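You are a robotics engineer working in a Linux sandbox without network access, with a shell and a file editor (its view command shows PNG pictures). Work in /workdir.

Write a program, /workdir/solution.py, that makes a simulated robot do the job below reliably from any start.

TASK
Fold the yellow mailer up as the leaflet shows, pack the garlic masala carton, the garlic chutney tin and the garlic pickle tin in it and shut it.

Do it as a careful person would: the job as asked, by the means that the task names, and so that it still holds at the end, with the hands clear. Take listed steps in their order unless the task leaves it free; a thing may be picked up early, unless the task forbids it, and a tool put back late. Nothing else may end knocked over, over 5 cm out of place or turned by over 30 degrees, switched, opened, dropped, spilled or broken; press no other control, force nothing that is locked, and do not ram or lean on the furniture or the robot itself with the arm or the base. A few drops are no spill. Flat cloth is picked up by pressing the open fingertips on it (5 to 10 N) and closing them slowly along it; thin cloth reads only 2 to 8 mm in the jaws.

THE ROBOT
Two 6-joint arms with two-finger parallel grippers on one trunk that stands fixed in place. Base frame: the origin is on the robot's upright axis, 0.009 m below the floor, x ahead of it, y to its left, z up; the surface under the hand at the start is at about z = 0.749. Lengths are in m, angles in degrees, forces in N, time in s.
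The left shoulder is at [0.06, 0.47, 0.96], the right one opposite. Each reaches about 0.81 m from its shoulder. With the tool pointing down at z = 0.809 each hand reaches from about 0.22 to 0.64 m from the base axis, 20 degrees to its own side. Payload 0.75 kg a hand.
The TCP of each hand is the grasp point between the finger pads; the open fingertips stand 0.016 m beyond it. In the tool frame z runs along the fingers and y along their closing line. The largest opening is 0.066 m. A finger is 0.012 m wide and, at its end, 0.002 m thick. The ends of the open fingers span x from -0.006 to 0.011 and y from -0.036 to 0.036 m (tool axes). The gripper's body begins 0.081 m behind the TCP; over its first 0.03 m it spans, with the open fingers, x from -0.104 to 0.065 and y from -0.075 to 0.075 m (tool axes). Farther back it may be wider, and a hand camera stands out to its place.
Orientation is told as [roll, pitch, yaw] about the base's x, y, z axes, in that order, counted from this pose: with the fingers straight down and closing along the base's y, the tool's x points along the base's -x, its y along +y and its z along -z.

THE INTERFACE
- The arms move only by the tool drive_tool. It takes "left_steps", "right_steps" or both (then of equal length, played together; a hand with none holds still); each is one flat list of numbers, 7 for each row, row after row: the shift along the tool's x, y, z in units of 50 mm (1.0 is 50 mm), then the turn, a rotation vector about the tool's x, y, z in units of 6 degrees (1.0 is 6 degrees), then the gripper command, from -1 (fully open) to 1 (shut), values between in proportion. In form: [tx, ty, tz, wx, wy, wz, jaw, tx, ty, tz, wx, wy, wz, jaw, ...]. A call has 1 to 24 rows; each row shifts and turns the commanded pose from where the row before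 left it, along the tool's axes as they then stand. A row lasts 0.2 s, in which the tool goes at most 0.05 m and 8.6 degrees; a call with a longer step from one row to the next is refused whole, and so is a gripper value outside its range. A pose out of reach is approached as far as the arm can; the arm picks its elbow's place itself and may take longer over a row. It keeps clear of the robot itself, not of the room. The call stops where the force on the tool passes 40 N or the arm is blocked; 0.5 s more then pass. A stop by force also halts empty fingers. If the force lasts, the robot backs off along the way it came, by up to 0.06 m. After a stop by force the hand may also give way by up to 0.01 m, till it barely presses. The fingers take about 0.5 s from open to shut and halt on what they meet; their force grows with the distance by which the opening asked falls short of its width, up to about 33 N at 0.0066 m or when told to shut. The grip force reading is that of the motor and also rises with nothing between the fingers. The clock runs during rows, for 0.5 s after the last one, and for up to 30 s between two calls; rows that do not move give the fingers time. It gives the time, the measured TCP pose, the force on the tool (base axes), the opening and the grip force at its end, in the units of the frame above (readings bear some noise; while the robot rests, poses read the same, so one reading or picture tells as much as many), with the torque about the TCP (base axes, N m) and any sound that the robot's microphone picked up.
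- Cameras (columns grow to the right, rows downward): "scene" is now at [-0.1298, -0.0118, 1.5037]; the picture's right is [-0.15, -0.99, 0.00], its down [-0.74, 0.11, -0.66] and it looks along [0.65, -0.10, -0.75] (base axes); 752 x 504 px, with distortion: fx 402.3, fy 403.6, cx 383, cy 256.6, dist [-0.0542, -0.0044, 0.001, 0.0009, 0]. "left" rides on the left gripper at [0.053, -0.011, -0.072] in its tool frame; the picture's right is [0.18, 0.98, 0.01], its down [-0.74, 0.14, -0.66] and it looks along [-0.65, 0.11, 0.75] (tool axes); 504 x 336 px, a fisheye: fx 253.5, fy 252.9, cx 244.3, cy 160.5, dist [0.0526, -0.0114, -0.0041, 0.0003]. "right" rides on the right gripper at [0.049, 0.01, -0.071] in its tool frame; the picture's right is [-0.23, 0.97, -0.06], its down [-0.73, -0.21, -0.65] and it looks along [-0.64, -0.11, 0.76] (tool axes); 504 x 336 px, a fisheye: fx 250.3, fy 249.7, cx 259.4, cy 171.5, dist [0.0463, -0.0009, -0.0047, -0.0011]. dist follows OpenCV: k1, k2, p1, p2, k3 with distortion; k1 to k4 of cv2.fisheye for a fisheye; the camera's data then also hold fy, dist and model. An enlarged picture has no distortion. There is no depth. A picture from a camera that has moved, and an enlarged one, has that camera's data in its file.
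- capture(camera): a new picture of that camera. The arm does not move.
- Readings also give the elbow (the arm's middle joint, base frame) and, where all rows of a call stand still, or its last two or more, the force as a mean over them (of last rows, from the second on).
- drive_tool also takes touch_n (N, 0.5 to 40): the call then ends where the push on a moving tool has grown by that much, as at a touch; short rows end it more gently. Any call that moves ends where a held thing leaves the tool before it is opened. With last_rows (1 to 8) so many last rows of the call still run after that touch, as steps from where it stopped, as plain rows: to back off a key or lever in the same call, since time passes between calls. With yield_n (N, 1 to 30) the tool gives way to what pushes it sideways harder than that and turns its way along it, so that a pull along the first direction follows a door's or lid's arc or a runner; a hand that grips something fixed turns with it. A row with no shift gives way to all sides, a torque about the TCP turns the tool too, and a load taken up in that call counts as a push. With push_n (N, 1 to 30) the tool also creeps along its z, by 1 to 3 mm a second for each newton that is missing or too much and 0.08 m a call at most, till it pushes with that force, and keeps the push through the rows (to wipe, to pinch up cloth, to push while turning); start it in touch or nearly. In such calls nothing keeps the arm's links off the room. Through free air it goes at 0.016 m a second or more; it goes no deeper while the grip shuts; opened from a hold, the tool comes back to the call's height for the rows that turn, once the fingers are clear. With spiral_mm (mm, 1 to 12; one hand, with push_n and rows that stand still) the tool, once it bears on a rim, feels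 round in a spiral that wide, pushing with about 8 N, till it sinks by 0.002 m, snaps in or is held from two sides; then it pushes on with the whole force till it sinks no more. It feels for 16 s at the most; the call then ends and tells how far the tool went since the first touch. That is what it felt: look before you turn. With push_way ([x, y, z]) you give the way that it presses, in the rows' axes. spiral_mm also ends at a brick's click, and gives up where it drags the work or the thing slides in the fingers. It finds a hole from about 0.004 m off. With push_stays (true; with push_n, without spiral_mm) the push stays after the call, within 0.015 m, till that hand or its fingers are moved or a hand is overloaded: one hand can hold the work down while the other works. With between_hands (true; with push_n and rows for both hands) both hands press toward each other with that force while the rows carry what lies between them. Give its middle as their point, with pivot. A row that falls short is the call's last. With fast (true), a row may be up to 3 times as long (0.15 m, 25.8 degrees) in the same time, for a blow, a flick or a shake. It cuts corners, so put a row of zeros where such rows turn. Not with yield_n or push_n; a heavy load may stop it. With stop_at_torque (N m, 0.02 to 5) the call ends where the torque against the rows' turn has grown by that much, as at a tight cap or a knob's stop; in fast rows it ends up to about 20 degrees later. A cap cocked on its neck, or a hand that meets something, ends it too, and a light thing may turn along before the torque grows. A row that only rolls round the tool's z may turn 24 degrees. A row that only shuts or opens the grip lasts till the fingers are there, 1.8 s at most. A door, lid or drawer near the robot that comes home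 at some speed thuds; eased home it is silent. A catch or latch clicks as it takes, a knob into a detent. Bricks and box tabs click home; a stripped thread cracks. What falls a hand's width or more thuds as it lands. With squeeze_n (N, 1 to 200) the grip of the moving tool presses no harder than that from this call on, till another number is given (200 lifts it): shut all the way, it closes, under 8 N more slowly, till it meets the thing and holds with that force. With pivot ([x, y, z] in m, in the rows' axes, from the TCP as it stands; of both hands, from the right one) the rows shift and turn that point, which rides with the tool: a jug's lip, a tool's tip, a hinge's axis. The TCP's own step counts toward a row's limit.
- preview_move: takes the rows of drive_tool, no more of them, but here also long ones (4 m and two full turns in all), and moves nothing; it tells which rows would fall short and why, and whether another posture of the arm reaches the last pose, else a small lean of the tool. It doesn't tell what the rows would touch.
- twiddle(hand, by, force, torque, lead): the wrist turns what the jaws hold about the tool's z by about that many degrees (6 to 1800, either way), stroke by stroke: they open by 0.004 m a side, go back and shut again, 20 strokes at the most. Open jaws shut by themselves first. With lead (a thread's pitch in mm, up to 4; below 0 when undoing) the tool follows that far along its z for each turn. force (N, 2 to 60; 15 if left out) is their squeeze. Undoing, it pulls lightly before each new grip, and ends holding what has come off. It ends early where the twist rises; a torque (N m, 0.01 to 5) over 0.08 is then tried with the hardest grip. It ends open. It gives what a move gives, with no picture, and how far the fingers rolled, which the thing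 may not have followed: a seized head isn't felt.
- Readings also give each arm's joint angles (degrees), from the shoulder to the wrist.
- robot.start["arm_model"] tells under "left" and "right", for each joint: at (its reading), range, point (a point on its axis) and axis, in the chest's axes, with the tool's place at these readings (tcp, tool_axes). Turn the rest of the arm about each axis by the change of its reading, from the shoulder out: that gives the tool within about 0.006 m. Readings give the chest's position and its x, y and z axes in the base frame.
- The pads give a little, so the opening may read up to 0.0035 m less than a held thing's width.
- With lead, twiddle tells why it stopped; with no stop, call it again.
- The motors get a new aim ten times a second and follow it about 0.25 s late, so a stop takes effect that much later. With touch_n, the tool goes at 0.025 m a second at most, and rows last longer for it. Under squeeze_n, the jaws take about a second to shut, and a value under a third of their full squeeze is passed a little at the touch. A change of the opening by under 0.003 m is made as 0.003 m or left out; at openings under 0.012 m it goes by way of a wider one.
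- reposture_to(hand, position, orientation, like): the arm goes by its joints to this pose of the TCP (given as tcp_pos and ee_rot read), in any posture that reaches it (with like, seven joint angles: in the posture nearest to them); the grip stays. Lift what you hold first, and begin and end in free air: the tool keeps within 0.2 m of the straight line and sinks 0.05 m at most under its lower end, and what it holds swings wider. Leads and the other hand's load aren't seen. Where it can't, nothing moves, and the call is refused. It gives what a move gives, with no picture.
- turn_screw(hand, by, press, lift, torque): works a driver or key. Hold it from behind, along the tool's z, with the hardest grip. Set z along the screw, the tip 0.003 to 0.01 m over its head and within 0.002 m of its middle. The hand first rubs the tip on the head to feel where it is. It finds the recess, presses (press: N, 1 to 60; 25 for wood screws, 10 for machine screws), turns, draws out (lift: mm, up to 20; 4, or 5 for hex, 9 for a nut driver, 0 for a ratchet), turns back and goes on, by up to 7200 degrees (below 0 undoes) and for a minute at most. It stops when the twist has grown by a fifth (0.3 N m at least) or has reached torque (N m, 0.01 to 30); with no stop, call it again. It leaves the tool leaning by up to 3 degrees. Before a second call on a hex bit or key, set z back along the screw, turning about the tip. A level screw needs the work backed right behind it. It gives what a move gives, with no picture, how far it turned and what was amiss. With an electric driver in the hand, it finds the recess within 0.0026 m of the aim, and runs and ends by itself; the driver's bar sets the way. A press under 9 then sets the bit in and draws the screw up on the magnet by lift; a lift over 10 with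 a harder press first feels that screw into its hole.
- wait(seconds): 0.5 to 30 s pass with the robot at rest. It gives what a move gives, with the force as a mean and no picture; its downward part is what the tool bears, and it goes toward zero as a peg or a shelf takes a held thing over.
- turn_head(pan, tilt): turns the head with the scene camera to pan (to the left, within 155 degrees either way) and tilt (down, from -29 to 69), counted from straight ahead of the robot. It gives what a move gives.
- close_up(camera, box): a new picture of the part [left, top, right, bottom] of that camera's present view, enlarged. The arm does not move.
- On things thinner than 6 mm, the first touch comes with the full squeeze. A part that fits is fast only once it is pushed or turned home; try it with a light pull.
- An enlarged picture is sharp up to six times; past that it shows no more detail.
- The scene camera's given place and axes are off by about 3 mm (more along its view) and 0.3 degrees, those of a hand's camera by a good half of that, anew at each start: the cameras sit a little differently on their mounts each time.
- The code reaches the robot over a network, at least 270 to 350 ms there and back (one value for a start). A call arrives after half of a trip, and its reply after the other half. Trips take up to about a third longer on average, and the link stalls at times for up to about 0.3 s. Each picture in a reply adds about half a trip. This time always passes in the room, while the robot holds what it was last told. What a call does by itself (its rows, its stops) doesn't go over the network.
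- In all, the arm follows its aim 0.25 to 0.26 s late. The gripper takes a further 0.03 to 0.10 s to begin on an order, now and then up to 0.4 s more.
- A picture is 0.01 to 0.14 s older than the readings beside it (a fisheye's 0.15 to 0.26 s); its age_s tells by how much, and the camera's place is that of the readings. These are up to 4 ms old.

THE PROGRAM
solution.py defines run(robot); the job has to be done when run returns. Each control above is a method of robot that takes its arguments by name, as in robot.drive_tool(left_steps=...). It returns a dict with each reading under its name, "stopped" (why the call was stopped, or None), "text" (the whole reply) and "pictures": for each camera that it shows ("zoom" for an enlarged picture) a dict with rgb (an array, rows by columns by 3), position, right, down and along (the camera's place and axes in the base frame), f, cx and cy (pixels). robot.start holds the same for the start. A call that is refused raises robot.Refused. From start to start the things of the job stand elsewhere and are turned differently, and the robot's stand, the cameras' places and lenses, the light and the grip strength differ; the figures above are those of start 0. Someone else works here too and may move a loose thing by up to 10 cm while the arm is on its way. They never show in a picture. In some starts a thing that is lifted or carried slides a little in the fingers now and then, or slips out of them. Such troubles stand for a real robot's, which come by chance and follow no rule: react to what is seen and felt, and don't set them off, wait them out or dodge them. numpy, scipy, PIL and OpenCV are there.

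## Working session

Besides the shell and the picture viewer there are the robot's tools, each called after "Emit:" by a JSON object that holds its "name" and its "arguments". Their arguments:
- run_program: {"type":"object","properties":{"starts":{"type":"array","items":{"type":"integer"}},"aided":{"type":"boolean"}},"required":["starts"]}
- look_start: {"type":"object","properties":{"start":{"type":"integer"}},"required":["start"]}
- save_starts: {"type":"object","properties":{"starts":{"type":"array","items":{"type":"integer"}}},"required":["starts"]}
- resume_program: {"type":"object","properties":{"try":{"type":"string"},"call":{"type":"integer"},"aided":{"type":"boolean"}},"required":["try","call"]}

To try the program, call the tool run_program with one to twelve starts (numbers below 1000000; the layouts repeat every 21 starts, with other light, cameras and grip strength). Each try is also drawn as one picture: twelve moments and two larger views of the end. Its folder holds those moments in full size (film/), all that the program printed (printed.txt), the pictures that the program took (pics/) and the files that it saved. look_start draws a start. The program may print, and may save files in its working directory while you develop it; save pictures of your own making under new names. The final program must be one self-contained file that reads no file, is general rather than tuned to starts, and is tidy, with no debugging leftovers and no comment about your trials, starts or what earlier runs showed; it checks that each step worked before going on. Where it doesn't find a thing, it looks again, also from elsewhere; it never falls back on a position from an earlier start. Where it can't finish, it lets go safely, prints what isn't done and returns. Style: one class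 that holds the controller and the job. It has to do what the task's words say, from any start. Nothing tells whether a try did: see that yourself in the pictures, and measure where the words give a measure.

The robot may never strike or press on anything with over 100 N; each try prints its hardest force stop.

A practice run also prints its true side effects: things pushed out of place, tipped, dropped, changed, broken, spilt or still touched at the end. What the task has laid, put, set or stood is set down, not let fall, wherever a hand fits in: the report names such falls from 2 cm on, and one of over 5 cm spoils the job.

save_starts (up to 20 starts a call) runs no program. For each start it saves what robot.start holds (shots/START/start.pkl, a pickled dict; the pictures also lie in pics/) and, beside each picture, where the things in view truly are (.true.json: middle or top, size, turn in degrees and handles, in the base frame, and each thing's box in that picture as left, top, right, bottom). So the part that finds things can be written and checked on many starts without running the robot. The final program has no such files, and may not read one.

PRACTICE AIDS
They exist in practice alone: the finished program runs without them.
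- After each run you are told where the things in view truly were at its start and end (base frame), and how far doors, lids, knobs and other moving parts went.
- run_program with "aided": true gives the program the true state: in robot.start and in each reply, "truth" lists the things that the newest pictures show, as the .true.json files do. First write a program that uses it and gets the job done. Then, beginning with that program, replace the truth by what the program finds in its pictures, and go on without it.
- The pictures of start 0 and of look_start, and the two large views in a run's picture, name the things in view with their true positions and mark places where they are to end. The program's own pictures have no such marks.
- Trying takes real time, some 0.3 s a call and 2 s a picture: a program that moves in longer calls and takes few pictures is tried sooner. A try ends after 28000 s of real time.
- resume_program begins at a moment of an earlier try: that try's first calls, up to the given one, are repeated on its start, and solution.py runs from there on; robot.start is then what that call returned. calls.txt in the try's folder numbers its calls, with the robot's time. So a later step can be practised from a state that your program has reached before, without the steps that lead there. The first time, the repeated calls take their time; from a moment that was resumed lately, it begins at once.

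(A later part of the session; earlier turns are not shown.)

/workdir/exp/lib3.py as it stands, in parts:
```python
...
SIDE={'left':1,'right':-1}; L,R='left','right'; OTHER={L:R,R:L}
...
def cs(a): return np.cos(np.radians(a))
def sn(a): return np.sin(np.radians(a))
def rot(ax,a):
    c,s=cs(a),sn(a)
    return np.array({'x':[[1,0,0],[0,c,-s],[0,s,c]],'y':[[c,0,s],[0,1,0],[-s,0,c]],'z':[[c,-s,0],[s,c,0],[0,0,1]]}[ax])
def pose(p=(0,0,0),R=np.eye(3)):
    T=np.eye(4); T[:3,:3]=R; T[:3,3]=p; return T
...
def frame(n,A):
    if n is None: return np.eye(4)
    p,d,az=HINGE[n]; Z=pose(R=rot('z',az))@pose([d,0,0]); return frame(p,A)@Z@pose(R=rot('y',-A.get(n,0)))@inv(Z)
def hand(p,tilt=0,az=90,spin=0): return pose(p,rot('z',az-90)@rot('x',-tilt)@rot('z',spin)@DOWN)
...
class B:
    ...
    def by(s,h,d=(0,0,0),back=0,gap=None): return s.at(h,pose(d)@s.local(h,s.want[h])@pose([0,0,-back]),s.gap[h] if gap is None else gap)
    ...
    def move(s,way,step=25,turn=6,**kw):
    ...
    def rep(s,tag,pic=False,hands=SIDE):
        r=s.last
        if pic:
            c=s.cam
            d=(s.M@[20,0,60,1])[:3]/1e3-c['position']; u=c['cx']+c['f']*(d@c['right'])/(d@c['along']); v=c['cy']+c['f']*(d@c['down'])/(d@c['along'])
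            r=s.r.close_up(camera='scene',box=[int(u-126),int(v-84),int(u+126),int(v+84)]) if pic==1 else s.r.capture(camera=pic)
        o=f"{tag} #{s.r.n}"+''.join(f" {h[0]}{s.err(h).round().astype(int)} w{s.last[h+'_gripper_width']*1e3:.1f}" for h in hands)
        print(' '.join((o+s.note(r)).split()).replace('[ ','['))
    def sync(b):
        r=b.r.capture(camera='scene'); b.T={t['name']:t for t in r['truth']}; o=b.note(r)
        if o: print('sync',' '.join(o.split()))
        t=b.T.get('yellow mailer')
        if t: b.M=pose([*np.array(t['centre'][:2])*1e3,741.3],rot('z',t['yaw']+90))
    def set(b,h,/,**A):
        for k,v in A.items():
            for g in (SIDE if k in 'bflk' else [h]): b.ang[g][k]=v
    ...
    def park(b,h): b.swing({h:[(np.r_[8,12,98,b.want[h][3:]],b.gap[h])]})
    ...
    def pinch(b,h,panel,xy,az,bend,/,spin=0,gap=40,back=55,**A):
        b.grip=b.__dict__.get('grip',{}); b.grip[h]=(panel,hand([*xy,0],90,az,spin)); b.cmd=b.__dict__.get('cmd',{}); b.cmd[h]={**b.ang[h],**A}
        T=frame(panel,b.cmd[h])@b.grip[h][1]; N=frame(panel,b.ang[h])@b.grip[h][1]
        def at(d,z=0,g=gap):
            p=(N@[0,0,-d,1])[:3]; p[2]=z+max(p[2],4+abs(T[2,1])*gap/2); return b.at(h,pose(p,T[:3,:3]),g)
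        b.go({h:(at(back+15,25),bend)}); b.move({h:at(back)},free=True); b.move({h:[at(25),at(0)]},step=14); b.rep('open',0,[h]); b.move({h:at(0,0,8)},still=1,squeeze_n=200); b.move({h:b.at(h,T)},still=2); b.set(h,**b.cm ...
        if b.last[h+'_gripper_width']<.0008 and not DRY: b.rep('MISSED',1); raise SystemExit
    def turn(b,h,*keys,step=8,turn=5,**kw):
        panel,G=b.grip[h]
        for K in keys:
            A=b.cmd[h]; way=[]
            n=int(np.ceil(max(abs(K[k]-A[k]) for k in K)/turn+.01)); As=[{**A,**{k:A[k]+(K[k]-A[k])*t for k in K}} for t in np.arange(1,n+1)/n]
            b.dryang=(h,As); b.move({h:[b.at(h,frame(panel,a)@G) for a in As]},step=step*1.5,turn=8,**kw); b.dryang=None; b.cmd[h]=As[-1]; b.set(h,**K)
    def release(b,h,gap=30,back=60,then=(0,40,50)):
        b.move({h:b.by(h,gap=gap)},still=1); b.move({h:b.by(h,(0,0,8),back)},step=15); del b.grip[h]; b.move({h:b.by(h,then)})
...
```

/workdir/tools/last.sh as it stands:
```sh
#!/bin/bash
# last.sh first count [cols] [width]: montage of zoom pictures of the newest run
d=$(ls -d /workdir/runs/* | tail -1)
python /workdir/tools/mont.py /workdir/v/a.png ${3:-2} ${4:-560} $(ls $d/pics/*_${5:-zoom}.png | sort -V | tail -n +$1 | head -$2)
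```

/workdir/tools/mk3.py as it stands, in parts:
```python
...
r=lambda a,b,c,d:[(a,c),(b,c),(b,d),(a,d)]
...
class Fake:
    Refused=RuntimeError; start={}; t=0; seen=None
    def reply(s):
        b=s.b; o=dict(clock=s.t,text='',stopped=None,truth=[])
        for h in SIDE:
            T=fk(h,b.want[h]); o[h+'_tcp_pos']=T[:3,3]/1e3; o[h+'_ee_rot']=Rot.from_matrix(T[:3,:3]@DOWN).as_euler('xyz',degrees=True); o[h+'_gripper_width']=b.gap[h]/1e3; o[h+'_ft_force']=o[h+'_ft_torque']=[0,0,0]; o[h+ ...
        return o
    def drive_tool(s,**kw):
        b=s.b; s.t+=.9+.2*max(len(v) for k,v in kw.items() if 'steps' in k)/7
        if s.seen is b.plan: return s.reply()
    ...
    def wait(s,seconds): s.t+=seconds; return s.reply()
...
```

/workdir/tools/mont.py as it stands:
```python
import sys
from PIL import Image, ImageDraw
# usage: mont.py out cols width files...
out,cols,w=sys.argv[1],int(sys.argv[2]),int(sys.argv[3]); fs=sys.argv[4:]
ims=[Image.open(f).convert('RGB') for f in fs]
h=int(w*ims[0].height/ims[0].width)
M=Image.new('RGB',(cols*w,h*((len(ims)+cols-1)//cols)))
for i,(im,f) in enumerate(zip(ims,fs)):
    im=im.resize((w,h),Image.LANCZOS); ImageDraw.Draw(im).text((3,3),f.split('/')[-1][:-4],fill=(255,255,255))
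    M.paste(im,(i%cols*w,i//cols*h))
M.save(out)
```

View /workdir/v/a.png

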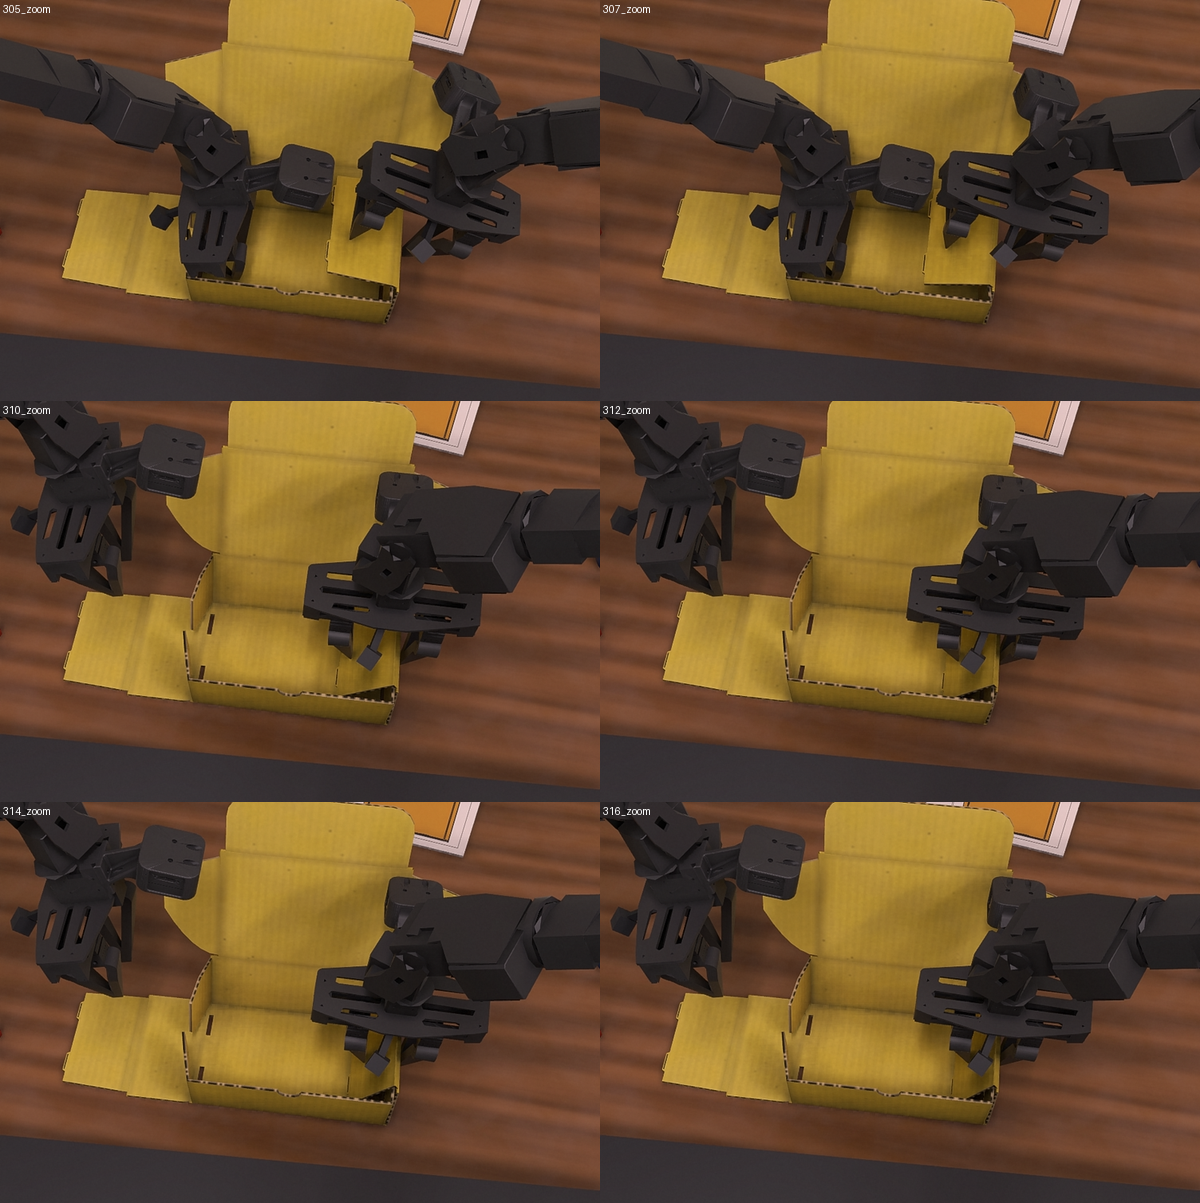

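```bash
cd /workdir
cat >> exp/e13.py <<'EOF'
def s5(b,h=R):
    at=lambda z,g,dy=0:b.at(h,pose([-10,101-g/2+dy,z],rot('y',-8))@hand([0,0,0]),g)
    b.move({h:[at(38,30),at(40,40)]},step=4); b.rep('eased',0,[h])
    for z,g in((34,40),(28,38),(24,32),(20,26),(17,20),(15,14)):
        b.move({h:at(z,g,1)},step=3,still=1); b.rep(f'{z},{g}',0,[h])
    b.move({h:at(15,0,-6)},step=3,still=3); b.rep('shut',1,[h])
    b.move({h:b.by(h,gap=36)},still=2); b.rep('open',0,[h]); b.move({h:[b.by(h,(0,0,70)),b.by(h,(0,100,90))]}); b.rep('up',1)
STEPS=[s5]
EOF
export OMP_NUM_THREADS=1; python tools/mk3.py exp/e13.py 038_start3 s4
```

```text
resume 038_start3 call 267
<r d405-l 2, r d405-rw 2, r fing-ri -1> eased | <r d405-l 4, r d405-rw 4> 34,40 | <r d405-l 3, r d405-rw 3> 28,38 | <r d405-l 3, r d405-rw 3> 24,32 | <r d405-l 2, r d405-rw 2, r fing-ri -1> 20,26 | <r d405-l 1, r d405-rw 1, r fing-ri -1> 17,20 | <r d405-l 1, r d405-rw 1, r fing-ri -1> 15,14 | <r d405-l 1, r d405-rw 1, r fing-rfe -1> shut | <r d405-l 1, r d405-rw 1> open | up | MARK s5
time 17
```

Emit:
{"name": "resume_program", "arguments": {"try": "038_start3", "call": 267, "aided": true}}

```text
start 3: the program ran to its end; ended at 629 s after 12 calls; force stops 0; side effects: parcel right inner is still touched; picture: runs/039_start3/film.png
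truly, at the start (base frame, m): yellow mailer middle [0.341, 0.027, 0.741], turned -94.0 degrees; garlic masala carton middle [0.335, 0.349, 0.75], turned -116.0 degrees; yellow mailer inside top [0.345, 0.027, 0.743], turned -94.0 degrees; garlic chutney tin middle [0.393, -0.288, 0.749], turned -113.0 degrees; garlic pickle tin middle [0.505, -0.345, 0.751], turned 167.0 degrees; yellow mailer left outer wall middle [0.35, 0.157, 0.741], turned to 0.0 degrees (shut 90.0, open 0.0); yellow mailer left wall top middle [0.353, 0.192, 0.741], turned to 0.0 degrees (shut 90.0, open 0.0); yellow mailer left front ear middle [0.258, 0.156, 0.741], turned to -0.0 degrees (shut 90.0, open 0.0); yellow mailer right inner wall middle [0.328, -0.171, 0.741], turned to 0.0 degrees (shut 90.0, open 0.0); yellow mailer right wall top middle [0.33, -0.137, 0.741], turned to 0.0 degrees (shut 90.0, open 0.0); yellow mailer front wall middle [0.249, 0.034, 0.741], turned to 0.0 degrees (shut 90.0, open 0.0); yellow mailer left back ear middle [0.441, 0.143, 0.741], turned to 0.0 degrees (shut 90.0, open 0.0); yellow mailer right outer wall middle [0.332, -0.102, 0.741], turned to 0.0 degrees (shut 90.0, open 0.0); yellow mailer left inner wall middle [0.355, 0.226, 0.741], turned to 0.0 degrees (shut 90.0, open 0.0); yellow mailer back wall middle [0.434, 0.021, 0.741], turned to -0.0 degrees (shut 90.0, open 0.0); yellow mailer right front ear middle [0.241, -0.089, 0.741], turned to -0.0 degrees (shut 90.0, open 0.0)
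truly, at the end (base frame, m): yellow mailer middle [0.248, -0.092, 0.802], turned -87.0 degrees; garlic masala carton middle [0.335, 0.349, 0.75], turned -116.0 degrees; yellow mailer inside top [0.251, -0.092, 0.798], turned -87.0 degrees; garlic chutney tin middle [0.399, -0.447, 0.749], turned -112.0 degrees; garlic pickle tin middle [0.505, -0.345, 0.751], turned 167.0 degrees; yellow mailer right front ear middle [0.279, -0.188, 0.847], turned to 83.3 degrees (shut 90.0, open 0.0); yellow mailer right inner wall middle [0.318, -0.183, 0.815], turned to 67.8 degrees (shut 90.0, open 0.0); yellow mailer right wall top middle [0.313, -0.215, 0.814], turned to 42.7 degrees (shut 90.0, open 0.0); yellow mailer right outer wall middle [0.282, -0.203, 0.807], turned to 62.6 degrees (shut 90.0, open 0.0); yellow mailer right back ear middle [0.297, -0.188, 0.769], turned to 81.8 degrees (shut 90.0, open 0.0); yellow mailer front wall middle [0.265, -0.091, 0.873], turned to 81.1 degrees (shut 90.0, open 0.0); yellow mailer left inner wall middle [0.24, 0.107, 0.802], turned to -0.1 degrees (shut 90.0, open 0.0); yellow mailer right lid wing middle [0.391, -0.194, 0.742], turned to 0.0 degrees (shut 90.0, open 0.0); yellow mailer left wall top middle [0.24, 0.073, 0.802], turned to 0.9 degrees (shut 90.0, open 0.0); yellow mailer back wall middle [0.293, -0.089, 0.742], turned to 78.2 degrees (shut 90.0, open 0.0); yellow mailer left front ear middle [0.268, 0.011, 0.848], turned to 75.7 degrees (shut 90.0, open 0.0)
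truly, parts that move: yellow mailer left outer wall turns from 90 (shut) to 0 (open) degrees: 0 at the start, 0 to 0.1 on the way, 0 at the end; yellow mailer left wall top turns from 90 (shut) to 0 (open) degrees: 0 at the start, 0 to 1.2 on the way, 0.9 at the end; yellow mailer left front ear turns from 90 (shut) to 0 (open) degrees: -0 at the start, -0 to 81.1 on the way, 75.7 at the end; yellow mailer right inner wall turns from 90 (shut) to 0 (open) degrees: 0 at the start, -8 to 119.6 on the way, 67.8 at the end; yellow mailer right wall top turns from 90 (shut) to 0 (open) degrees: 0 at the start, 0 to 66.4 on the way, 42.7 at the end; yellow mailer front wall turns from 90 (shut) to 0 (open) degrees: 0 at the start, 0 to 82.3 on the way, 81.1 at the end; yellow mailer left back ear turns from 90 (shut) to 0 (open) degrees: 0 at the start, 0 to 77.6 on the way, 77.2 at the end; yellow mailer right outer wall turns from 90 (shut) to 0 (open) degrees: 0 at the start, 0 to 92.3 on the way, 62.6 at the end
eased #268 r[1 1 -2] w40.3 M[2 -2 0] y1 Ri84 Rt52
34,40 #269 r[0 0 -1] w40.3 M[2 -1 0] y1 Ri87 Rt55
28,38 #270 r[0 0 -1] w37.4 M[2 -2 0] y1 Ri92
24,32 #271 r[1 0 0] w33.3 M[2 -3 0] y1 Ri99 Rt52
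  ! ['stopped in row 3 (right hand): the held thing left the tool; the commanded pose is now the measured one']
20,26 #272 r[0 0 0] w26.5 M[2 -2 0] y2 Ri107
17,20 #273 r[0 0 0] w20.8 M[4 -2 0] y1 b81 Ri111 Rt55
15,14 #274 r[0 0 0] w13.8 M[4 -1 0] y0 f82 Ri118
shut #276 r[2 -2 3] w8.3 M[6 0 1] y0 Rt60
open #277 r[2 -1 3] w36.4 M[5 -8 0] y1 Ri98 Rt58
up #279 l[2 -2 1] w39.8 r[2 -2 4] w35.6 M[-85 -97 61] y5 t78 b78 Rbe82 Rfe83 Ri68 Ro63 Rt43
MARK s5 279
```

```bash
cd /workdir
cat > exp/e14.py <<'EOF'
def t1(b,h=R):
    b.pinch(h,'fe',(-101,125),180,1,back=40)
    def rest(tag,a):
        b.turn(h,dict(fe=a)); b.move({h:b.by(h,gap=24)},still=3); b.rep(tag,1,[h]); print('   ',b.ang[h]['fe'],b.ang[h]['f']); b.move({h:b.by(h,gap=0)},still=2)
    for top,t,a in((140,30,86),(140,90,88),(150,30,92),(160,30,96)):
        b.turn(h,dict(fe=top)); b.rep('top',1,[h]); print('   ',b.ang[h]['fe'])
        for k in range(t//30): b.wait(30)
        rest(f'{top} {t}',a)
    b.release(h,back=50); b.wait(30); b.wait(30); b.sync(); print('   ',b.ang[h]['fe'])
STEPS=[t1]
EOF
export OMP_NUM_THREADS=1; python tools/mk3.py exp/e14.py 034_start3 ears_r
```

```text
resume 034_start3 call 182
open | top |     140
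140 30 |     86 81.4
top |     140
140 90 |     88 81.4
top |     150
150 30 |     92 81.4
top |     160
160 30 |     96 81.4
    96
MARK t1
time 291
```

Emit:
{"name": "resume_program", "arguments": {"try": "034_start3", "call": 182, "aided": true}}

```text
start 3: the program ran to its end; ended at 774 s after 41 calls; force stops 0; side effects: parcel left side is still touched; picture: runs/040_start3/film.png
truly, at the start (base frame, m): yellow mailer middle [0.341, 0.027, 0.741], turned -94.0 degrees; garlic masala carton middle [0.335, 0.349, 0.75], turned -116.0 degrees; yellow mailer inside top [0.345, 0.027, 0.743], turned -94.0 degrees; garlic chutney tin middle [0.393, -0.288, 0.749], turned -113.0 degrees; garlic pickle tin middle [0.505, -0.345, 0.751], turned 167.0 degrees; yellow mailer left outer wall middle [0.35, 0.157, 0.741], turned to 0.0 degrees (shut 90.0, open 0.0); yellow mailer left wall top middle [0.353, 0.192, 0.741], turned to 0.0 degrees (shut 90.0, open 0.0); yellow mailer left front ear middle [0.258, 0.156, 0.741], turned to -0.0 degrees (shut 90.0, open 0.0); yellow mailer right inner wall middle [0.328, -0.171, 0.741], turned to 0.0 degrees (shut 90.0, open 0.0); yellow mailer right wall top middle [0.33, -0.137, 0.741], turned to 0.0 degrees (shut 90.0, open 0.0); yellow mailer front wall middle [0.249, 0.034, 0.741], turned to 0.0 degrees (shut 90.0, open 0.0); yellow mailer left back ear middle [0.441, 0.143, 0.741], turned to 0.0 degrees (shut 90.0, open 0.0); yellow mailer right outer wall middle [0.332, -0.102, 0.741], turned to 0.0 degrees (shut 90.0, open 0.0); yellow mailer left inner wall middle [0.355, 0.226, 0.741], turned to 0.0 degrees (shut 90.0, open 0.0); yellow mailer back wall middle [0.434, 0.021,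 0.741], turned to -0.0 degrees (shut 90.0, open 0.0); yellow mailer right front ear middle [0.241, -0.089, 0.741], turned to -0.0 degrees (shut 90.0, open 0.0)
truly, at the end (base frame, m): yellow mailer middle [0.337, -0.005, 0.741], turned -91.0 degrees; garlic masala carton middle [0.335, 0.349, 0.75], turned -116.0 degrees; yellow mailer inside top [0.341, -0.005, 0.743], turned -91.0 degrees; garlic chutney tin middle [0.399, -0.447, 0.749], turned -112.0 degrees; garlic pickle tin middle [0.505, -0.345, 0.751], turned 167.0 degrees; yellow mailer left wall top middle [0.341, 0.16, 0.741], turned to 1.3 degrees (shut 90.0, open 0.0); yellow mailer left outer wall middle [0.34, 0.125, 0.741], turned to -0.0 degrees (shut 90.0, open 0.0); yellow mailer left inner wall middle [0.342, 0.194, 0.742], turned to -0.1 degrees (shut 90.0, open 0.0); yellow mailer left back ear middle [0.382, 0.095, 0.777], turned to 77.6 degrees (shut 90.0, open 0.0); yellow mailer left front ear middle [0.3, 0.095, 0.776], turned to 81.0 degrees (shut 90.0, open 0.0); yellow mailer right front ear middle [0.296, -0.098, 0.776], turned to 90.9 degrees (shut 90.0, open 0.0); yellow mailer right lid wing middle [0.425, -0.117, 0.862], turned to 0.0 degrees (shut 90.0, open 0.0); yellow mailer left lid wing middle [0.43, 0.104, 0.862], turned to 0.4 degrees (shut 90.0, open 0.0); yellow mailer right back ear middle [0.377, -0.106, 0.777], turned to 78.1 degrees (shut 90.0, open 0.0); yellow mailer right outer wall middle [0.334, -0.135, 0.742], turned to 0.8 degrees (shut 90.0, open 0.0); yellow mailer right wall top middle [0.334, -0.169, 0.742], turned to 0.9 degrees (shut 90.0, open 0.0)
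truly, parts that move: yellow mailer left outer wall turns from 90 (shut) to 0 (open) degrees: 0 at the start, -2.6 to 0 on the way, -0 at the end; yellow mailer left wall top turns from 90 (shut) to 0 (open) degrees: 0 at the start, 0 to 2.2 on the way, 1.3 at the end; yellow mailer left front ear turns from 90 (shut) to 0 (open) degrees: -0 at the start, -0 to 81.1 on the way, 81 at the end; yellow mailer right inner wall turns from 90 (shut) to 0 (open) degrees: 0 at the start, 0 to 0.5 on the way, 0.4 at the end; yellow mailer right wall top turns from 90 (shut) to 0 (open) degrees: 0 at the start, 0 to 0.9 on the way, 0.9 at the end; yellow mailer front wall turns from 90 (shut) to 0 (open) degrees: 0 at the start, 0 to 81.9 on the way, 79.9 at the end; yellow mailer left back ear turns from 90 (shut) to 0 (open) degrees: 0 at the start, 0 to 77.7 on the way, 77.6 at the end; yellow mailer right outer wall turns from 90 (shut) to 0 (open) degrees: 0 at the start, 0 to 0.8 on the way, 0.8 at the end
open #185 r[-1 0 -1] w39.8 M[0 0 0] y-0
top #189 r[-2 -4 0] w1.8 M[-2 -1 1] y-1 Rfe140
    139.8
140 30 #193 r[-1 -1 -1] w23.9 M[-2 -1 0] y-1 Rfe84
    83.5 81.5
top #196 r[-2 -5 -1] w1.8 M[-2 -1 1] y-1 Rfe139
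    139.0
140 90 #202 r[0 -1 -1] w23.9 M[-2 -1 0] y-1 Rfe84
    83.5 81.2
top #205 r[-3 -6 -1] w1.8 M[-3 -1 2] y-1 t1 f80 Lo-3 Lt2 Rfe148
    147.9
150 30 #209 r[0 0 -1] w23.9 M[-4 -2 0] y-1 Lo-0 Rfe89
    88.7 80.8
top #212 r[1 -4 -1] w2.6 M[-2 -3 1] y-0 f78 Lo-2 Rfe151
    151.2
160 30 #216 r[1 0 -1] w23.9 M[-3 -3 0] y-0 f80 Lo-0 Rfe91
    90.9 80.0
sync M[-3 -3 0] y-0
    90.9
MARK t1 223
```

```bash
cd /workdir
cat > exp/e15.py <<'EOF'
def up(b,h,T,d): return (pose((b.M[:3,:3]*[1,SIDE[h],1])@d)@T[0],*T[1:])
def lead(b,h,o,u,N,x=-10,lean=11):
    t=min(90,u*.85); A=dict(o=o,t=t,i=u-t); th=o+u; T=frame('i',A); tilt=np.interp(th,(90,150,185,230),(30,26,24,0)); r=np.interp(th,(150,200),(42,48))
    if th<73: p=(T@[x,228,-1.5,1])[:3]+[0,1-(60-r)*cs(73),-(60-r)*sn(73)]
    else: p=(T@[x,168+r,-2,1])[:3]
    gap=min(62,(102-p[1])/cs(tilt)) if th>175 else 62
    F=np.array([0,-sn(max(th,73)),cs(max(th,73))])*N*[1,th<180,1]; b.set(h,**A)
    return b.at(h,pose(p,rot('y',-lean))@hand([0,0,0],tilt)@pose([0,gap/2,0]),gap,F)
def gather(b,h,to=88):
    edge=np.array([[np.interp(y,(95,127,151),(121.5,119,106)),y,0,1] for y in np.arange(100,150,.5)]); P={}
    for k,s in(('be',1),('fe',-1)):
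        E=edge*[s,1,1,1]; P[k]=E[abs((E@frame(k,b.ang[h]).T)[:,0]-33*s).argmin()]
    def at(A,dz,N=0,dy=0):
        p,q=[(frame(k,A)@P[k])[:3] for k in P]; y=(p-q)/norm(p-q); z=np.cross(np.cross(y,[0,-sn(5),-cs(5)]),y); z/=norm(z)
        return b.at(h,pose((p+q)/2+[0,dy,dz],np.c_[np.cross(y,z),y,z]),norm(p-q)-2,(0,0,-N))
    A=dict(b.ang[h]); b.move({h:at(A,30)},free=True); b.move({h:at(A,10)},free=True); b.move({h:[at(A,1),at(A,1,5)]},step=3); b.rep('on',1,[h])
    for f in (.5,1): b.move({h:at({**A,'b':A['b']+(to-A['b'])*f,'f':A['f']+(to-A['f'])*f},1,5)},still=1); b.rep('gather',f==1,[h])
def s4(b,h=R):
    g=OTHER[h]; b.move({g:[b.by(g,(0,0,12)),b.by(g,(0,0,90))]},step=20); b.sync(); gather(b,g); b.sync()
def stroke(b,h,last,keys):
    last=np.array(last)
    for k in keys:
        b.move({h:[lead(b,h,*(last+(k-last)*f)) for f in (.33,.67,1)]},step=6); last=np.array(k); b.rep(f'{last.round()}',1)
def s5(b,h=R):
    o=b.ang[h]['o']; u=b.ang[h]['t']+b.ang[h]['i']
    T=lead(b,h,o,u,0); b.move({h:[up(b,h,T,(0,40,50)),up(b,h,T,(0,25,0))]},free=True)
    stroke(b,h,(o,u,0),((o,u,0),(72,48,1),(84,68,1.5),(88,88,2),(89,105,3),(90,125,3),(90,145,2)))
def s6(b,h=R):
    stroke(b,h,(90,145,2),((90,155,1),(90,163,0),(90,171,0)))
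    b.move({h:b.at(h,pose([-10,94.7,15],rot('y',-11))@hand([0,0,0]))},still=3,squeeze_n=200); b.rep('shut',1)
def s7(b,h=R): b.move({h:b.by(h,gap=26)},still=2); b.rep('open',1)
STEPS=[s4,s5,s6,s7]
EOF
export OMP_NUM_THREADS=1; python tools/mk3.py exp/e15.py 038_start3 s3
```

```text
resume 038_start3 call 245
on | gather | gather | MARK s4
[50. 32.  0.] | [72 48  1] | [84. 68.  2.] | [88 88  2] | [ 89 105   3] | <hands 19, r fing-rfe -1> [ 90 125   3] | <hands 17, r fing-rfe -1> [ 90 145   2] | MARK s5
<r fing-rfe -1, hands 26> [ 90 155   1] | <r fing-rfe -1> [ 90 163   0] | <r fing-rfe -1> [ 90 171   0] | <r fing-ri -1> shut | MARK s6
open | MARK s7
time 34
```

Emit:
{"name": "resume_program", "arguments": {"try": "038_start3", "call": 245, "aided": true}}

```text
start 3: the program ran to its end; ended at 620 s after 35 calls; force stops 0; side effects: parcel left front ear is still touched; parcel left back ear is still touched; parcel right inner is still touched; picture: runs/041_start3/film.png
truly, at the start (base frame, m): yellow mailer middle [0.341, 0.027, 0.741], turned -94.0 degrees; garlic masala carton middle [0.335, 0.349, 0.75], turned -116.0 degrees; yellow mailer inside top [0.345, 0.027, 0.743], turned -94.0 degrees; garlic chutney tin middle [0.393, -0.288, 0.749], turned -113.0 degrees; garlic pickle tin middle [0.505, -0.345, 0.751], turned 167.0 degrees; yellow mailer left outer wall middle [0.35, 0.157, 0.741], turned to 0.0 degrees (shut 90.0, open 0.0); yellow mailer left wall top middle [0.353, 0.192, 0.741], turned to 0.0 degrees (shut 90.0, open 0.0); yellow mailer left front ear middle [0.258, 0.156, 0.741], turned to -0.0 degrees (shut 90.0, open 0.0); yellow mailer right inner wall middle [0.328, -0.171, 0.741], turned to 0.0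 degrees (shut 90.0, open 0.0); yellow mailer right wall top middle [0.33, -0.137, 0.741], turned to 0.0 degrees (shut 90.0, open 0.0); yellow mailer front wall middle [0.249, 0.034, 0.741], turned to 0.0 degrees (shut 90.0, open 0.0); yellow mailer left back ear middle [0.441, 0.143, 0.741], turned to 0.0 degrees (shut 90.0, open 0.0); yellow mailer right outer wall middle [0.332, -0.102, 0.741], turned to 0.0 degrees (shut 90.0, open 0.0); yellow mailer left inner wall middle [0.355, 0.226, 0.741], turned to 0.0 degrees (shut 90.0, open 0.0); yellow mailer back wall middle [0.434, 0.021, 0.741], turned to -0.0 degrees (shut 90.0, open 0.0); yellow mailer right front ear middle [0.241, -0.089, 0.741], turned to -0.0 degrees (shut 90.0, open 0.0)
truly, at the end (base frame, m): yellow mailer middle [0.337, 0.004, 0.741], turned -92.0 degrees; garlic masala carton middle [0.335, 0.349, 0.75], turned -116.0 degrees; yellow mailer inside top [0.341, 0.003, 0.743], turned -92.0 degrees; garlic chutney tin middle [0.399, -0.447, 0.749], turned -112.0 degrees; garlic pickle tin middle [0.505, -0.345, 0.751], turned 167.0 degrees; yellow mailer right outer wall middle [0.334, -0.095, 0.773], turned to 89.8 degrees (shut 90.0, open 0.0); yellow mailer right inner wall middle [0.334, -0.084, 0.776], turned to 104.9 degrees (shut 90.0, open 0.0); yellow mailer right front ear middle [0.296, -0.09, 0.775], turned to 89.5 degrees (shut 90.0, open 0.0); yellow mailer right wall top middle [0.334, -0.092, 0.806], turned to 66.6 degrees (shut 90.0, open 0.0); yellow mailer right back ear middle [0.372, -0.093, 0.775], turned to 89.5 degrees (shut 90.0, open 0.0); yellow mailer left front ear middle [0.303, 0.103, 0.775], turned to 82.5 degrees (shut 90.0, open 0.0); yellow mailer left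 back ear middle [0.38, 0.103, 0.775], turned to 78.0 degrees (shut 90.0, open 0.0); yellow mailer left outer wall middle [0.342, 0.133, 0.741], turned to 0.1 degrees (shut 90.0, open 0.0); yellow mailer left lid wing middle [0.419, 0.111, 0.864], turned to 0.5 degrees (shut 90.0, open 0.0); yellow mailer left wall top middle [0.343, 0.168, 0.742], turned to 1.1 degrees (shut 90.0, open 0.0); yellow mailer front wall middle [0.272, 0.006, 0.772], turned to 82.8 degrees (shut 90.0, open 0.0)
truly, parts that move: yellow mailer left outer wall turns from 90 (shut) to 0 (open) degrees: 0 at the start, 0 to 0.1 on the way, 0.1 at the end; yellow mailer left wall top turns from 90 (shut) to 0 (open) degrees: 0 at the start, 0 to 1.2 on the way, 1.1 at the end; yellow mailer left front ear turns from 90 (shut) to 0 (open) degrees: -0 at the start, -0 to 83.5 on the way, 82.5 at the end; yellow mailer right inner wall turns from 90 (shut) to 0 (open) degrees: 0 at the start, -8 to 110.8 on the way, 104.9 at the end; yellow mailer right wall top turns from 90 (shut) to 0 (open) degrees: 0 at the start, 0 to 77.1 on the way, 66.6 at the end; yellow mailer front wall turns from 90 (shut) to 0 (open) degrees: 0 at the start, 0 to 82.8 on the way, 82.8 at the end; yellow mailer left back ear turns from 90 (shut) to 0 (open) degrees: 0 at the start, 0 to 78.8 on the way, 78 at the end; yellow mailer right outer wall turns from 90 (shut) to 0 (open) degrees: 0 at the start, 0 to 90.7 on the way, 89.8 at the end
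sync M[0 2 0] y0
on #251 l[0 0 -1] w63.2 M[0 0 0] y0
gather #252 l[0 0 0] w52.5 M[0 0 0] y0 b78
gather #254 l[0 -1 1] w41.6 M[0 0 0] y0 b82 Lfe83
sync M[0 0 0] y0
MARK s4 255
[50. 32. 0.] #258 l[0 -1 1] w41.6 r[-1 0 -1] w61.9 M[0 0 0] y0 Rbe79 Ro47 Rt36
[72 48 1] #260 l[0 -1 1] w41.6 r[-2 -1 -2] w61.9 M[0 0 0] y0 Rbe85 Rfe85 Ri1 Ro71 Rt51
[84. 68. 2.] #262 l[0 -1 1] w41.6 r[-2 1 -2] w61.9 M[0 -1 0] y0 Rbe88 Rfe88 Ri4 Ro83 Rt68
[88 88 2] #264 l[0 -1 1] w41.1 r[-1 2 -3] w58.0 M[0 -1 0] y0 Rbe91 Rfe94 Ri17 Ro88 Rt77
[89 105 3] #266 l[0 -1 1] w41.1 r[-1 2 -3] w58.0 M[0 -1 0] y0 Rbe94 Rfe97 Ri43 Ro91 Rt71
[90 125 3] #268 l[0 -1 1] w41.1 r[-3 1 -3] w51.5 M[0 -1 0] y0 Rbe89 Rfe90 Ri61 Ro88
[90 145 2] #270 l[0 -1 1] w41.1 r[-2 -1 -1] w39.8 M[0 -1 0] y0 Ri76
MARK s5 270
[90 155 1] #272 l[0 -1 1] w41.1 r[-2 -2 -1] w30.7 M[0 -1 0] y0 Ri85
[90 163 0] #274 l[0 -1 1] w41.1 r[-2 -2 -2] w25.2 M[0 -1 0] y0 f82 Ri92
[90 171 0] #276 l[0 -1 1] w41.1 r[-2 -2 -2] w19.0 M[0 -1 0] y0 Ri99
shut #278 l[0 -1 1] w40.8 r[-1 -1 -1] w8.3 M[0 0 0] y0 Ri111
MARK s6 278
open #280 l[0 -1 1] w40.8 r[-1 0 -1] w26.5 M[0 0 0] y0 Ri105 Rt67
MARK s7 280
```

```bash
cd /workdir && ls runs | tail -2 && ls runs/041_start3/pics/*zoom.png | sort -V | wc -l && P=$(ls runs/041_start3/pics/*zoom.png | sort -V) && python tools/mont.py v/a.png 2 640 $(echo "$P" | sed -n '2p;7p;13p;14p') && tail -5 runs/041_start3/calls.txt | cut -c1-200
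```

```text
040_start3
041_start3
14
276 615.4 s close_up
277 617.2 s drive_tool
278 617.7 s close_up
279 619.6 s drive_tool
280 620.0 s close_up
```

View /workdir/v/a.png

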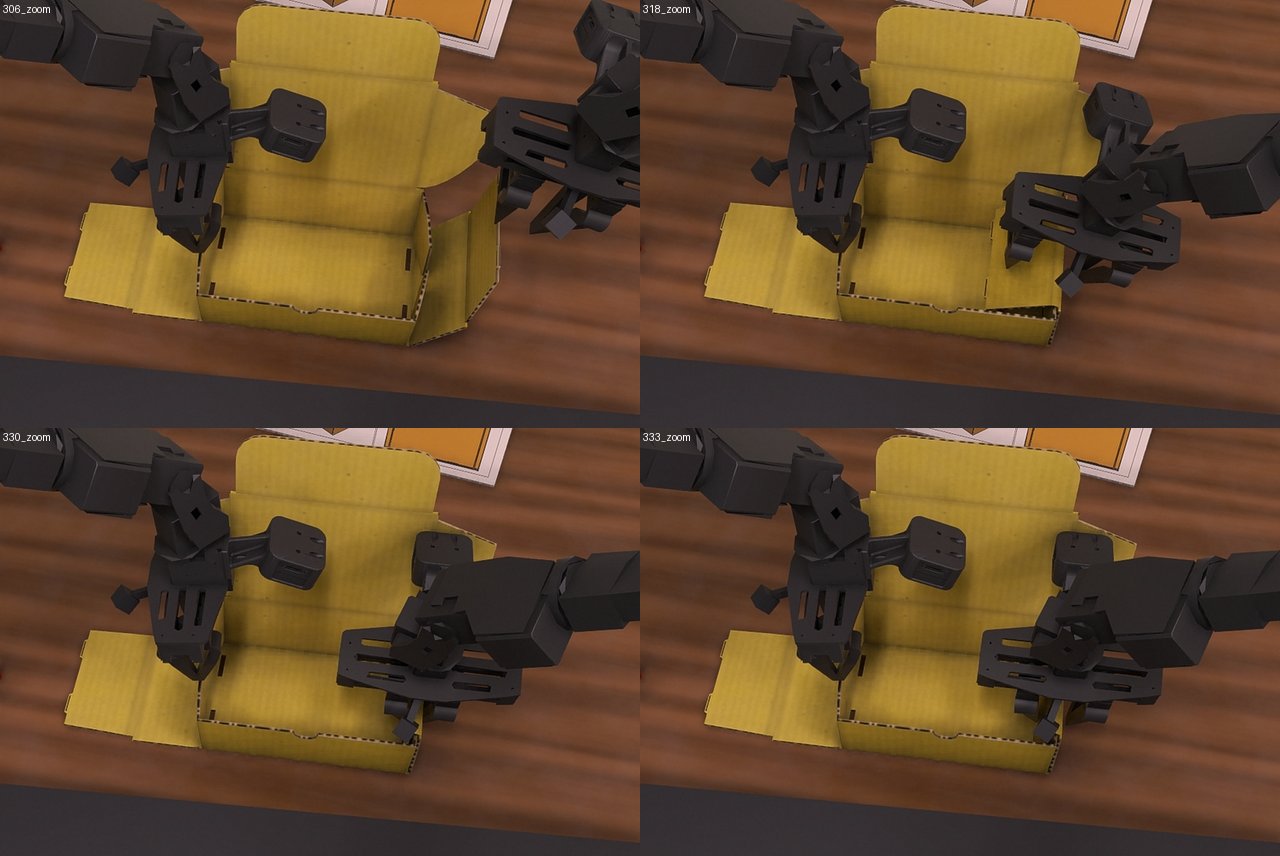

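```bash
cd /workdir
sed -i 's/b.move({h:\[at(A,1),at(A,1,5)\]},step=3)/b.move({h:[at(A,1),at(A,-2,8)]},step=3)/; s/\*f},1,5)},still=1)/*f},-3,8)},still=1)/; s/def gather(b,h,to=88)/def gather(b,h,to=90)/' exp/e15.py && grep -n "at(A,-2\|-3,8" exp/e15.py | cut -c1-80; export OMP_NUM_THREADS=1; python tools/mk3.py exp/e15.py 038_start3 s3 | head -2
```

```text
16:    A=dict(b.ang[h]); b.move({h:at(A,30)},free=True); b.move({h:at(A,10)},fre
17:    for f in (.5,1): b.move({h:at({**A,'b':A['b']+(to-A['b'])*f,'f':A['f']+(t
resume 038_start3 call 245
on | gather | gather | MARK s4
```

Emit:
{"name": "resume_program", "arguments": {"try": "038_start3", "call": 245, "aided": true}}

```text
start 3: the program ran to its end; ended at 621 s after 35 calls; force stops 0; side effects: parcel left front ear is still touched; parcel left back ear is still touched; parcel left dust is still touched; picture: runs/042_start3/film.png
truly, at the start (base frame, m): yellow mailer middle [0.341, 0.027, 0.741], turned -94.0 degrees; garlic masala carton middle [0.335, 0.349, 0.75], turned -116.0 degrees; yellow mailer inside top [0.345, 0.027, 0.743], turned -94.0 degrees; garlic chutney tin middle [0.393, -0.288, 0.749], turned -113.0 degrees; garlic pickle tin middle [0.505, -0.345, 0.751], turned 167.0 degrees; yellow mailer left outer wall middle [0.35, 0.157, 0.741], turned to 0.0 degrees (shut 90.0, open 0.0); yellow mailer left wall top middle [0.353, 0.192, 0.741], turned to 0.0 degrees (shut 90.0, open 0.0); yellow mailer left front ear middle [0.258, 0.156, 0.741], turned to -0.0 degrees (shut 90.0, open 0.0); yellow mailer right inner wall middle [0.328, -0.171, 0.741], turned to 0.0 degrees (shut 90.0, open 0.0); yellow mailer right wall top middle [0.33, -0.137, 0.741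], turned to 0.0 degrees (shut 90.0, open 0.0); yellow mailer front wall middle [0.249, 0.034, 0.741], turned to 0.0 degrees (shut 90.0, open 0.0); yellow mailer left back ear middle [0.441, 0.143, 0.741], turned to 0.0 degrees (shut 90.0, open 0.0); yellow mailer right outer wall middle [0.332, -0.102, 0.741], turned to 0.0 degrees (shut 90.0, open 0.0); yellow mailer left inner wall middle [0.355, 0.226, 0.741], turned to 0.0 degrees (shut 90.0, open 0.0); yellow mailer back wall middle [0.434, 0.021, 0.741], turned to -0.0 degrees (shut 90.0, open 0.0); yellow mailer right front ear middle [0.241, -0.089, 0.741], turned to -0.0 degrees (shut 90.0, open 0.0)
truly, at the end (base frame, m): yellow mailer middle [0.338, 0.004, 0.741], turned -92.0 degrees; garlic masala carton middle [0.335, 0.349, 0.75], turned -116.0 degrees; yellow mailer inside top [0.342, 0.004, 0.743], turned -92.0 degrees; garlic chutney tin middle [0.399, -0.447, 0.749], turned -112.0 degrees; garlic pickle tin middle [0.505, -0.345, 0.751], turned 167.0 degrees; yellow mailer right outer wall middle [0.334, -0.094, 0.773], turned to 89.8 degrees (shut 90.0, open 0.0); yellow mailer right inner wall middle [0.334, -0.087, 0.776], turned to 109.1 degrees (shut 90.0, open 0.0); yellow mailer right front ear middle [0.298, -0.09, 0.773], turned to 89.6 degrees (shut 90.0, open 0.0); yellow mailer right wall top middle [0.334, -0.091, 0.806], turned to 69.5 degrees (shut 90.0, open 0.0); yellow mailer right back ear middle [0.37, -0.092, 0.773], turned to 89.6 degrees (shut 90.0, open 0.0); yellow mailer left front ear middle [0.305, 0.102, 0.773], turned to 86.6 degrees (shut 90.0, open 0.0); yellow mailer left back ear middle [0.377, 0.101, 0.773], turned to 82.6 degrees (shut 90.0, open 0.0); yellow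 mailer left outer wall middle [0.342, 0.134, 0.741], turned to 0.1 degrees (shut 90.0, open 0.0); yellow mailer left lid wing middle [0.419, 0.112, 0.864], turned to -1.5 degrees (shut 90.0, open 0.0); yellow mailer left wall top middle [0.343, 0.169, 0.742], turned to 1.1 degrees (shut 90.0, open 0.0); yellow mailer front wall middle [0.274, 0.006, 0.773], turned to 86.3 degrees (shut 90.0, open 0.0)
truly, parts that move: yellow mailer left outer wall turns from 90 (shut) to 0 (open) degrees: 0 at the start, 0 to 0.1 on the way, 0.1 at the end; yellow mailer left wall top turns from 90 (shut) to 0 (open) degrees: 0 at the start, 0 to 1.2 on the way, 1.1 at the end; yellow mailer left front ear turns from 90 (shut) to 0 (open) degrees: -0 at the start, -0 to 86.6 on the way, 86.6 at the end; yellow mailer right inner wall turns from 90 (shut) to 0 (open) degrees: 0 at the start, -0.9 to 109.2 on the way, 109.1 at the end; yellow mailer right wall top turns from 90 (shut) to 0 (open) degrees: 0 at the start, 0 to 99.3 on the way, 69.5 at the end; yellow mailer front wall turns from 90 (shut) to 0 (open) degrees: 0 at the start, 0 to 86.3 on the way, 86.3 at the end; yellow mailer left back ear turns from 90 (shut) to 0 (open) degrees: 0 at the start, 0 to 82.6 on the way, 82.6 at the end; yellow mailer right outer wall turns from 90 (shut) to 0 (open) degrees: 0 at the start, 0 to 90.4 on the way, 89.8 at the end
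sync M[0 2 0] y0
on #251 l[1 -1 2] w62.4 M[0 0 0] y0
gather #252 l[1 -1 3] w48.9 M[0 0 0] y0 b81 f84
gather #254 l[0 -3 5] w37.7 M[0 0 0] y0 b86 f86 Lbe82 Lfe86
sync M[0 0 0] y0
MARK s4 255
[50. 32. 0.] #258 l[0 -3 5] w37.7 r[-1 0 -1] w61.9 M[0 0 0] y0 Rbe83 Ro46 Rt39
[72 48 1] #260 l[1 -3 5] w37.7 r[-2 -1 -1] w61.9 M[0 0 0] y0 Rbe87 Rfe87 Ri2 Ro70 Rt52
[84. 68. 2.] #262 l[1 -3 5] w37.7 r[-2 1 -2] w61.9 M[0 0 0] y0 Ri4 Ro82 Rt69
[88 88 2] #264 l[1 -3 5] w37.7 r[-2 2 -2] w58.0 M[0 0 0] y0 Rbe89 Rfe89 Ri7 Ro89 Rt84
[89 105 3] #266 l[1 -3 5] w37.7 r[-2 2 -2] w58.0 M[0 0 0] y0 Ri11 Rt99
[90 125 3] #268 l[1 -3 5] w37.7 r[-2 0 -2] w52.3 M[0 0 0] y0 Ri28
[90 145 2] #270 l[1 -4 5] w37.7 r[-2 -2 -1] w39.8 M[0 0 0] y0 Ri45
MARK s5 270
[90 155 1] #272 l[1 -4 5] w37.7 r[-2 -3 -1] w30.7 M[0 0 0] y0 Ri55
[90 163 0] #274 l[1 -4 5] w37.7 r[-1 -4 -1] w26.8 M[0 0 0] y0 Ri61
[90 171 0] #276 l[1 -4 5] w37.7 r[-1 -5 1] w22.1 M[0 0 0] y0 Ri77 Rt88
shut #278 l[1 -4 5] w37.7 r[-1 -2 3] w8.3 M[1 0 0] y0 Ri109 Rt71
MARK s6 278
open #280 l[1 -4 5] w37.7 r[0 -2 3] w26.3 M[1 0 0] y0
MARK s7 280
```

```bash
cd /workdir && cat >> exp/e15.py <<'EOF'
def s8(b,h=R):
    print([k for k in b.r.start if not k.startswith(('left_','right_'))],[l for l in b.r.start['text'].split('\n') if 'sound' in l or 'click' in l or 'hear' in l])
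    g=OTHER[h]; b.move({h:b.by(h,gap=26)},still=2); b.move({h:b.by(h,(0,0,70))},step=12); b.rep('up',0); b.park(h); b.rep('away',1)
    b.move({g:b.by(g,(0,0,25))},step=10); b.rep('let go',0); b.park(g); b.sync()
    c=b.cam; d=(b.M@[0,-85,25,1])[:3]/1e3-c['position']; u=c['cx']+c['f']*(d@c['right'])/(d@c['along']); v=c['cy']+c['f']*(d@c['down'])/(d@c['along'])
    b.r.close_up(camera='scene',box=[int(u-60),int(v-40),int(u+60),int(v+40)]); b.wait(20); b.rep('later',1)
STEPS=[s8]
EOF
export OMP_NUM_THREADS=1; sed -i "s/start={}; t=0/start={'text':''}; t=0/" tools/mk3.py; python tools/mk3.py exp/e15.py 042_start3 s6
```

```text
resume 042_start3 call 278
['text'] []
<r d405-l -1, r d405-rw -1> <r d405-l -1, r d405-k -1, r d405-rw 0, hands 19> up | <r rail-k 4> away | <l rail-lw 1> let go | <l d405-k 0, l fing-lw -1> later | MARK s8
time 31
```

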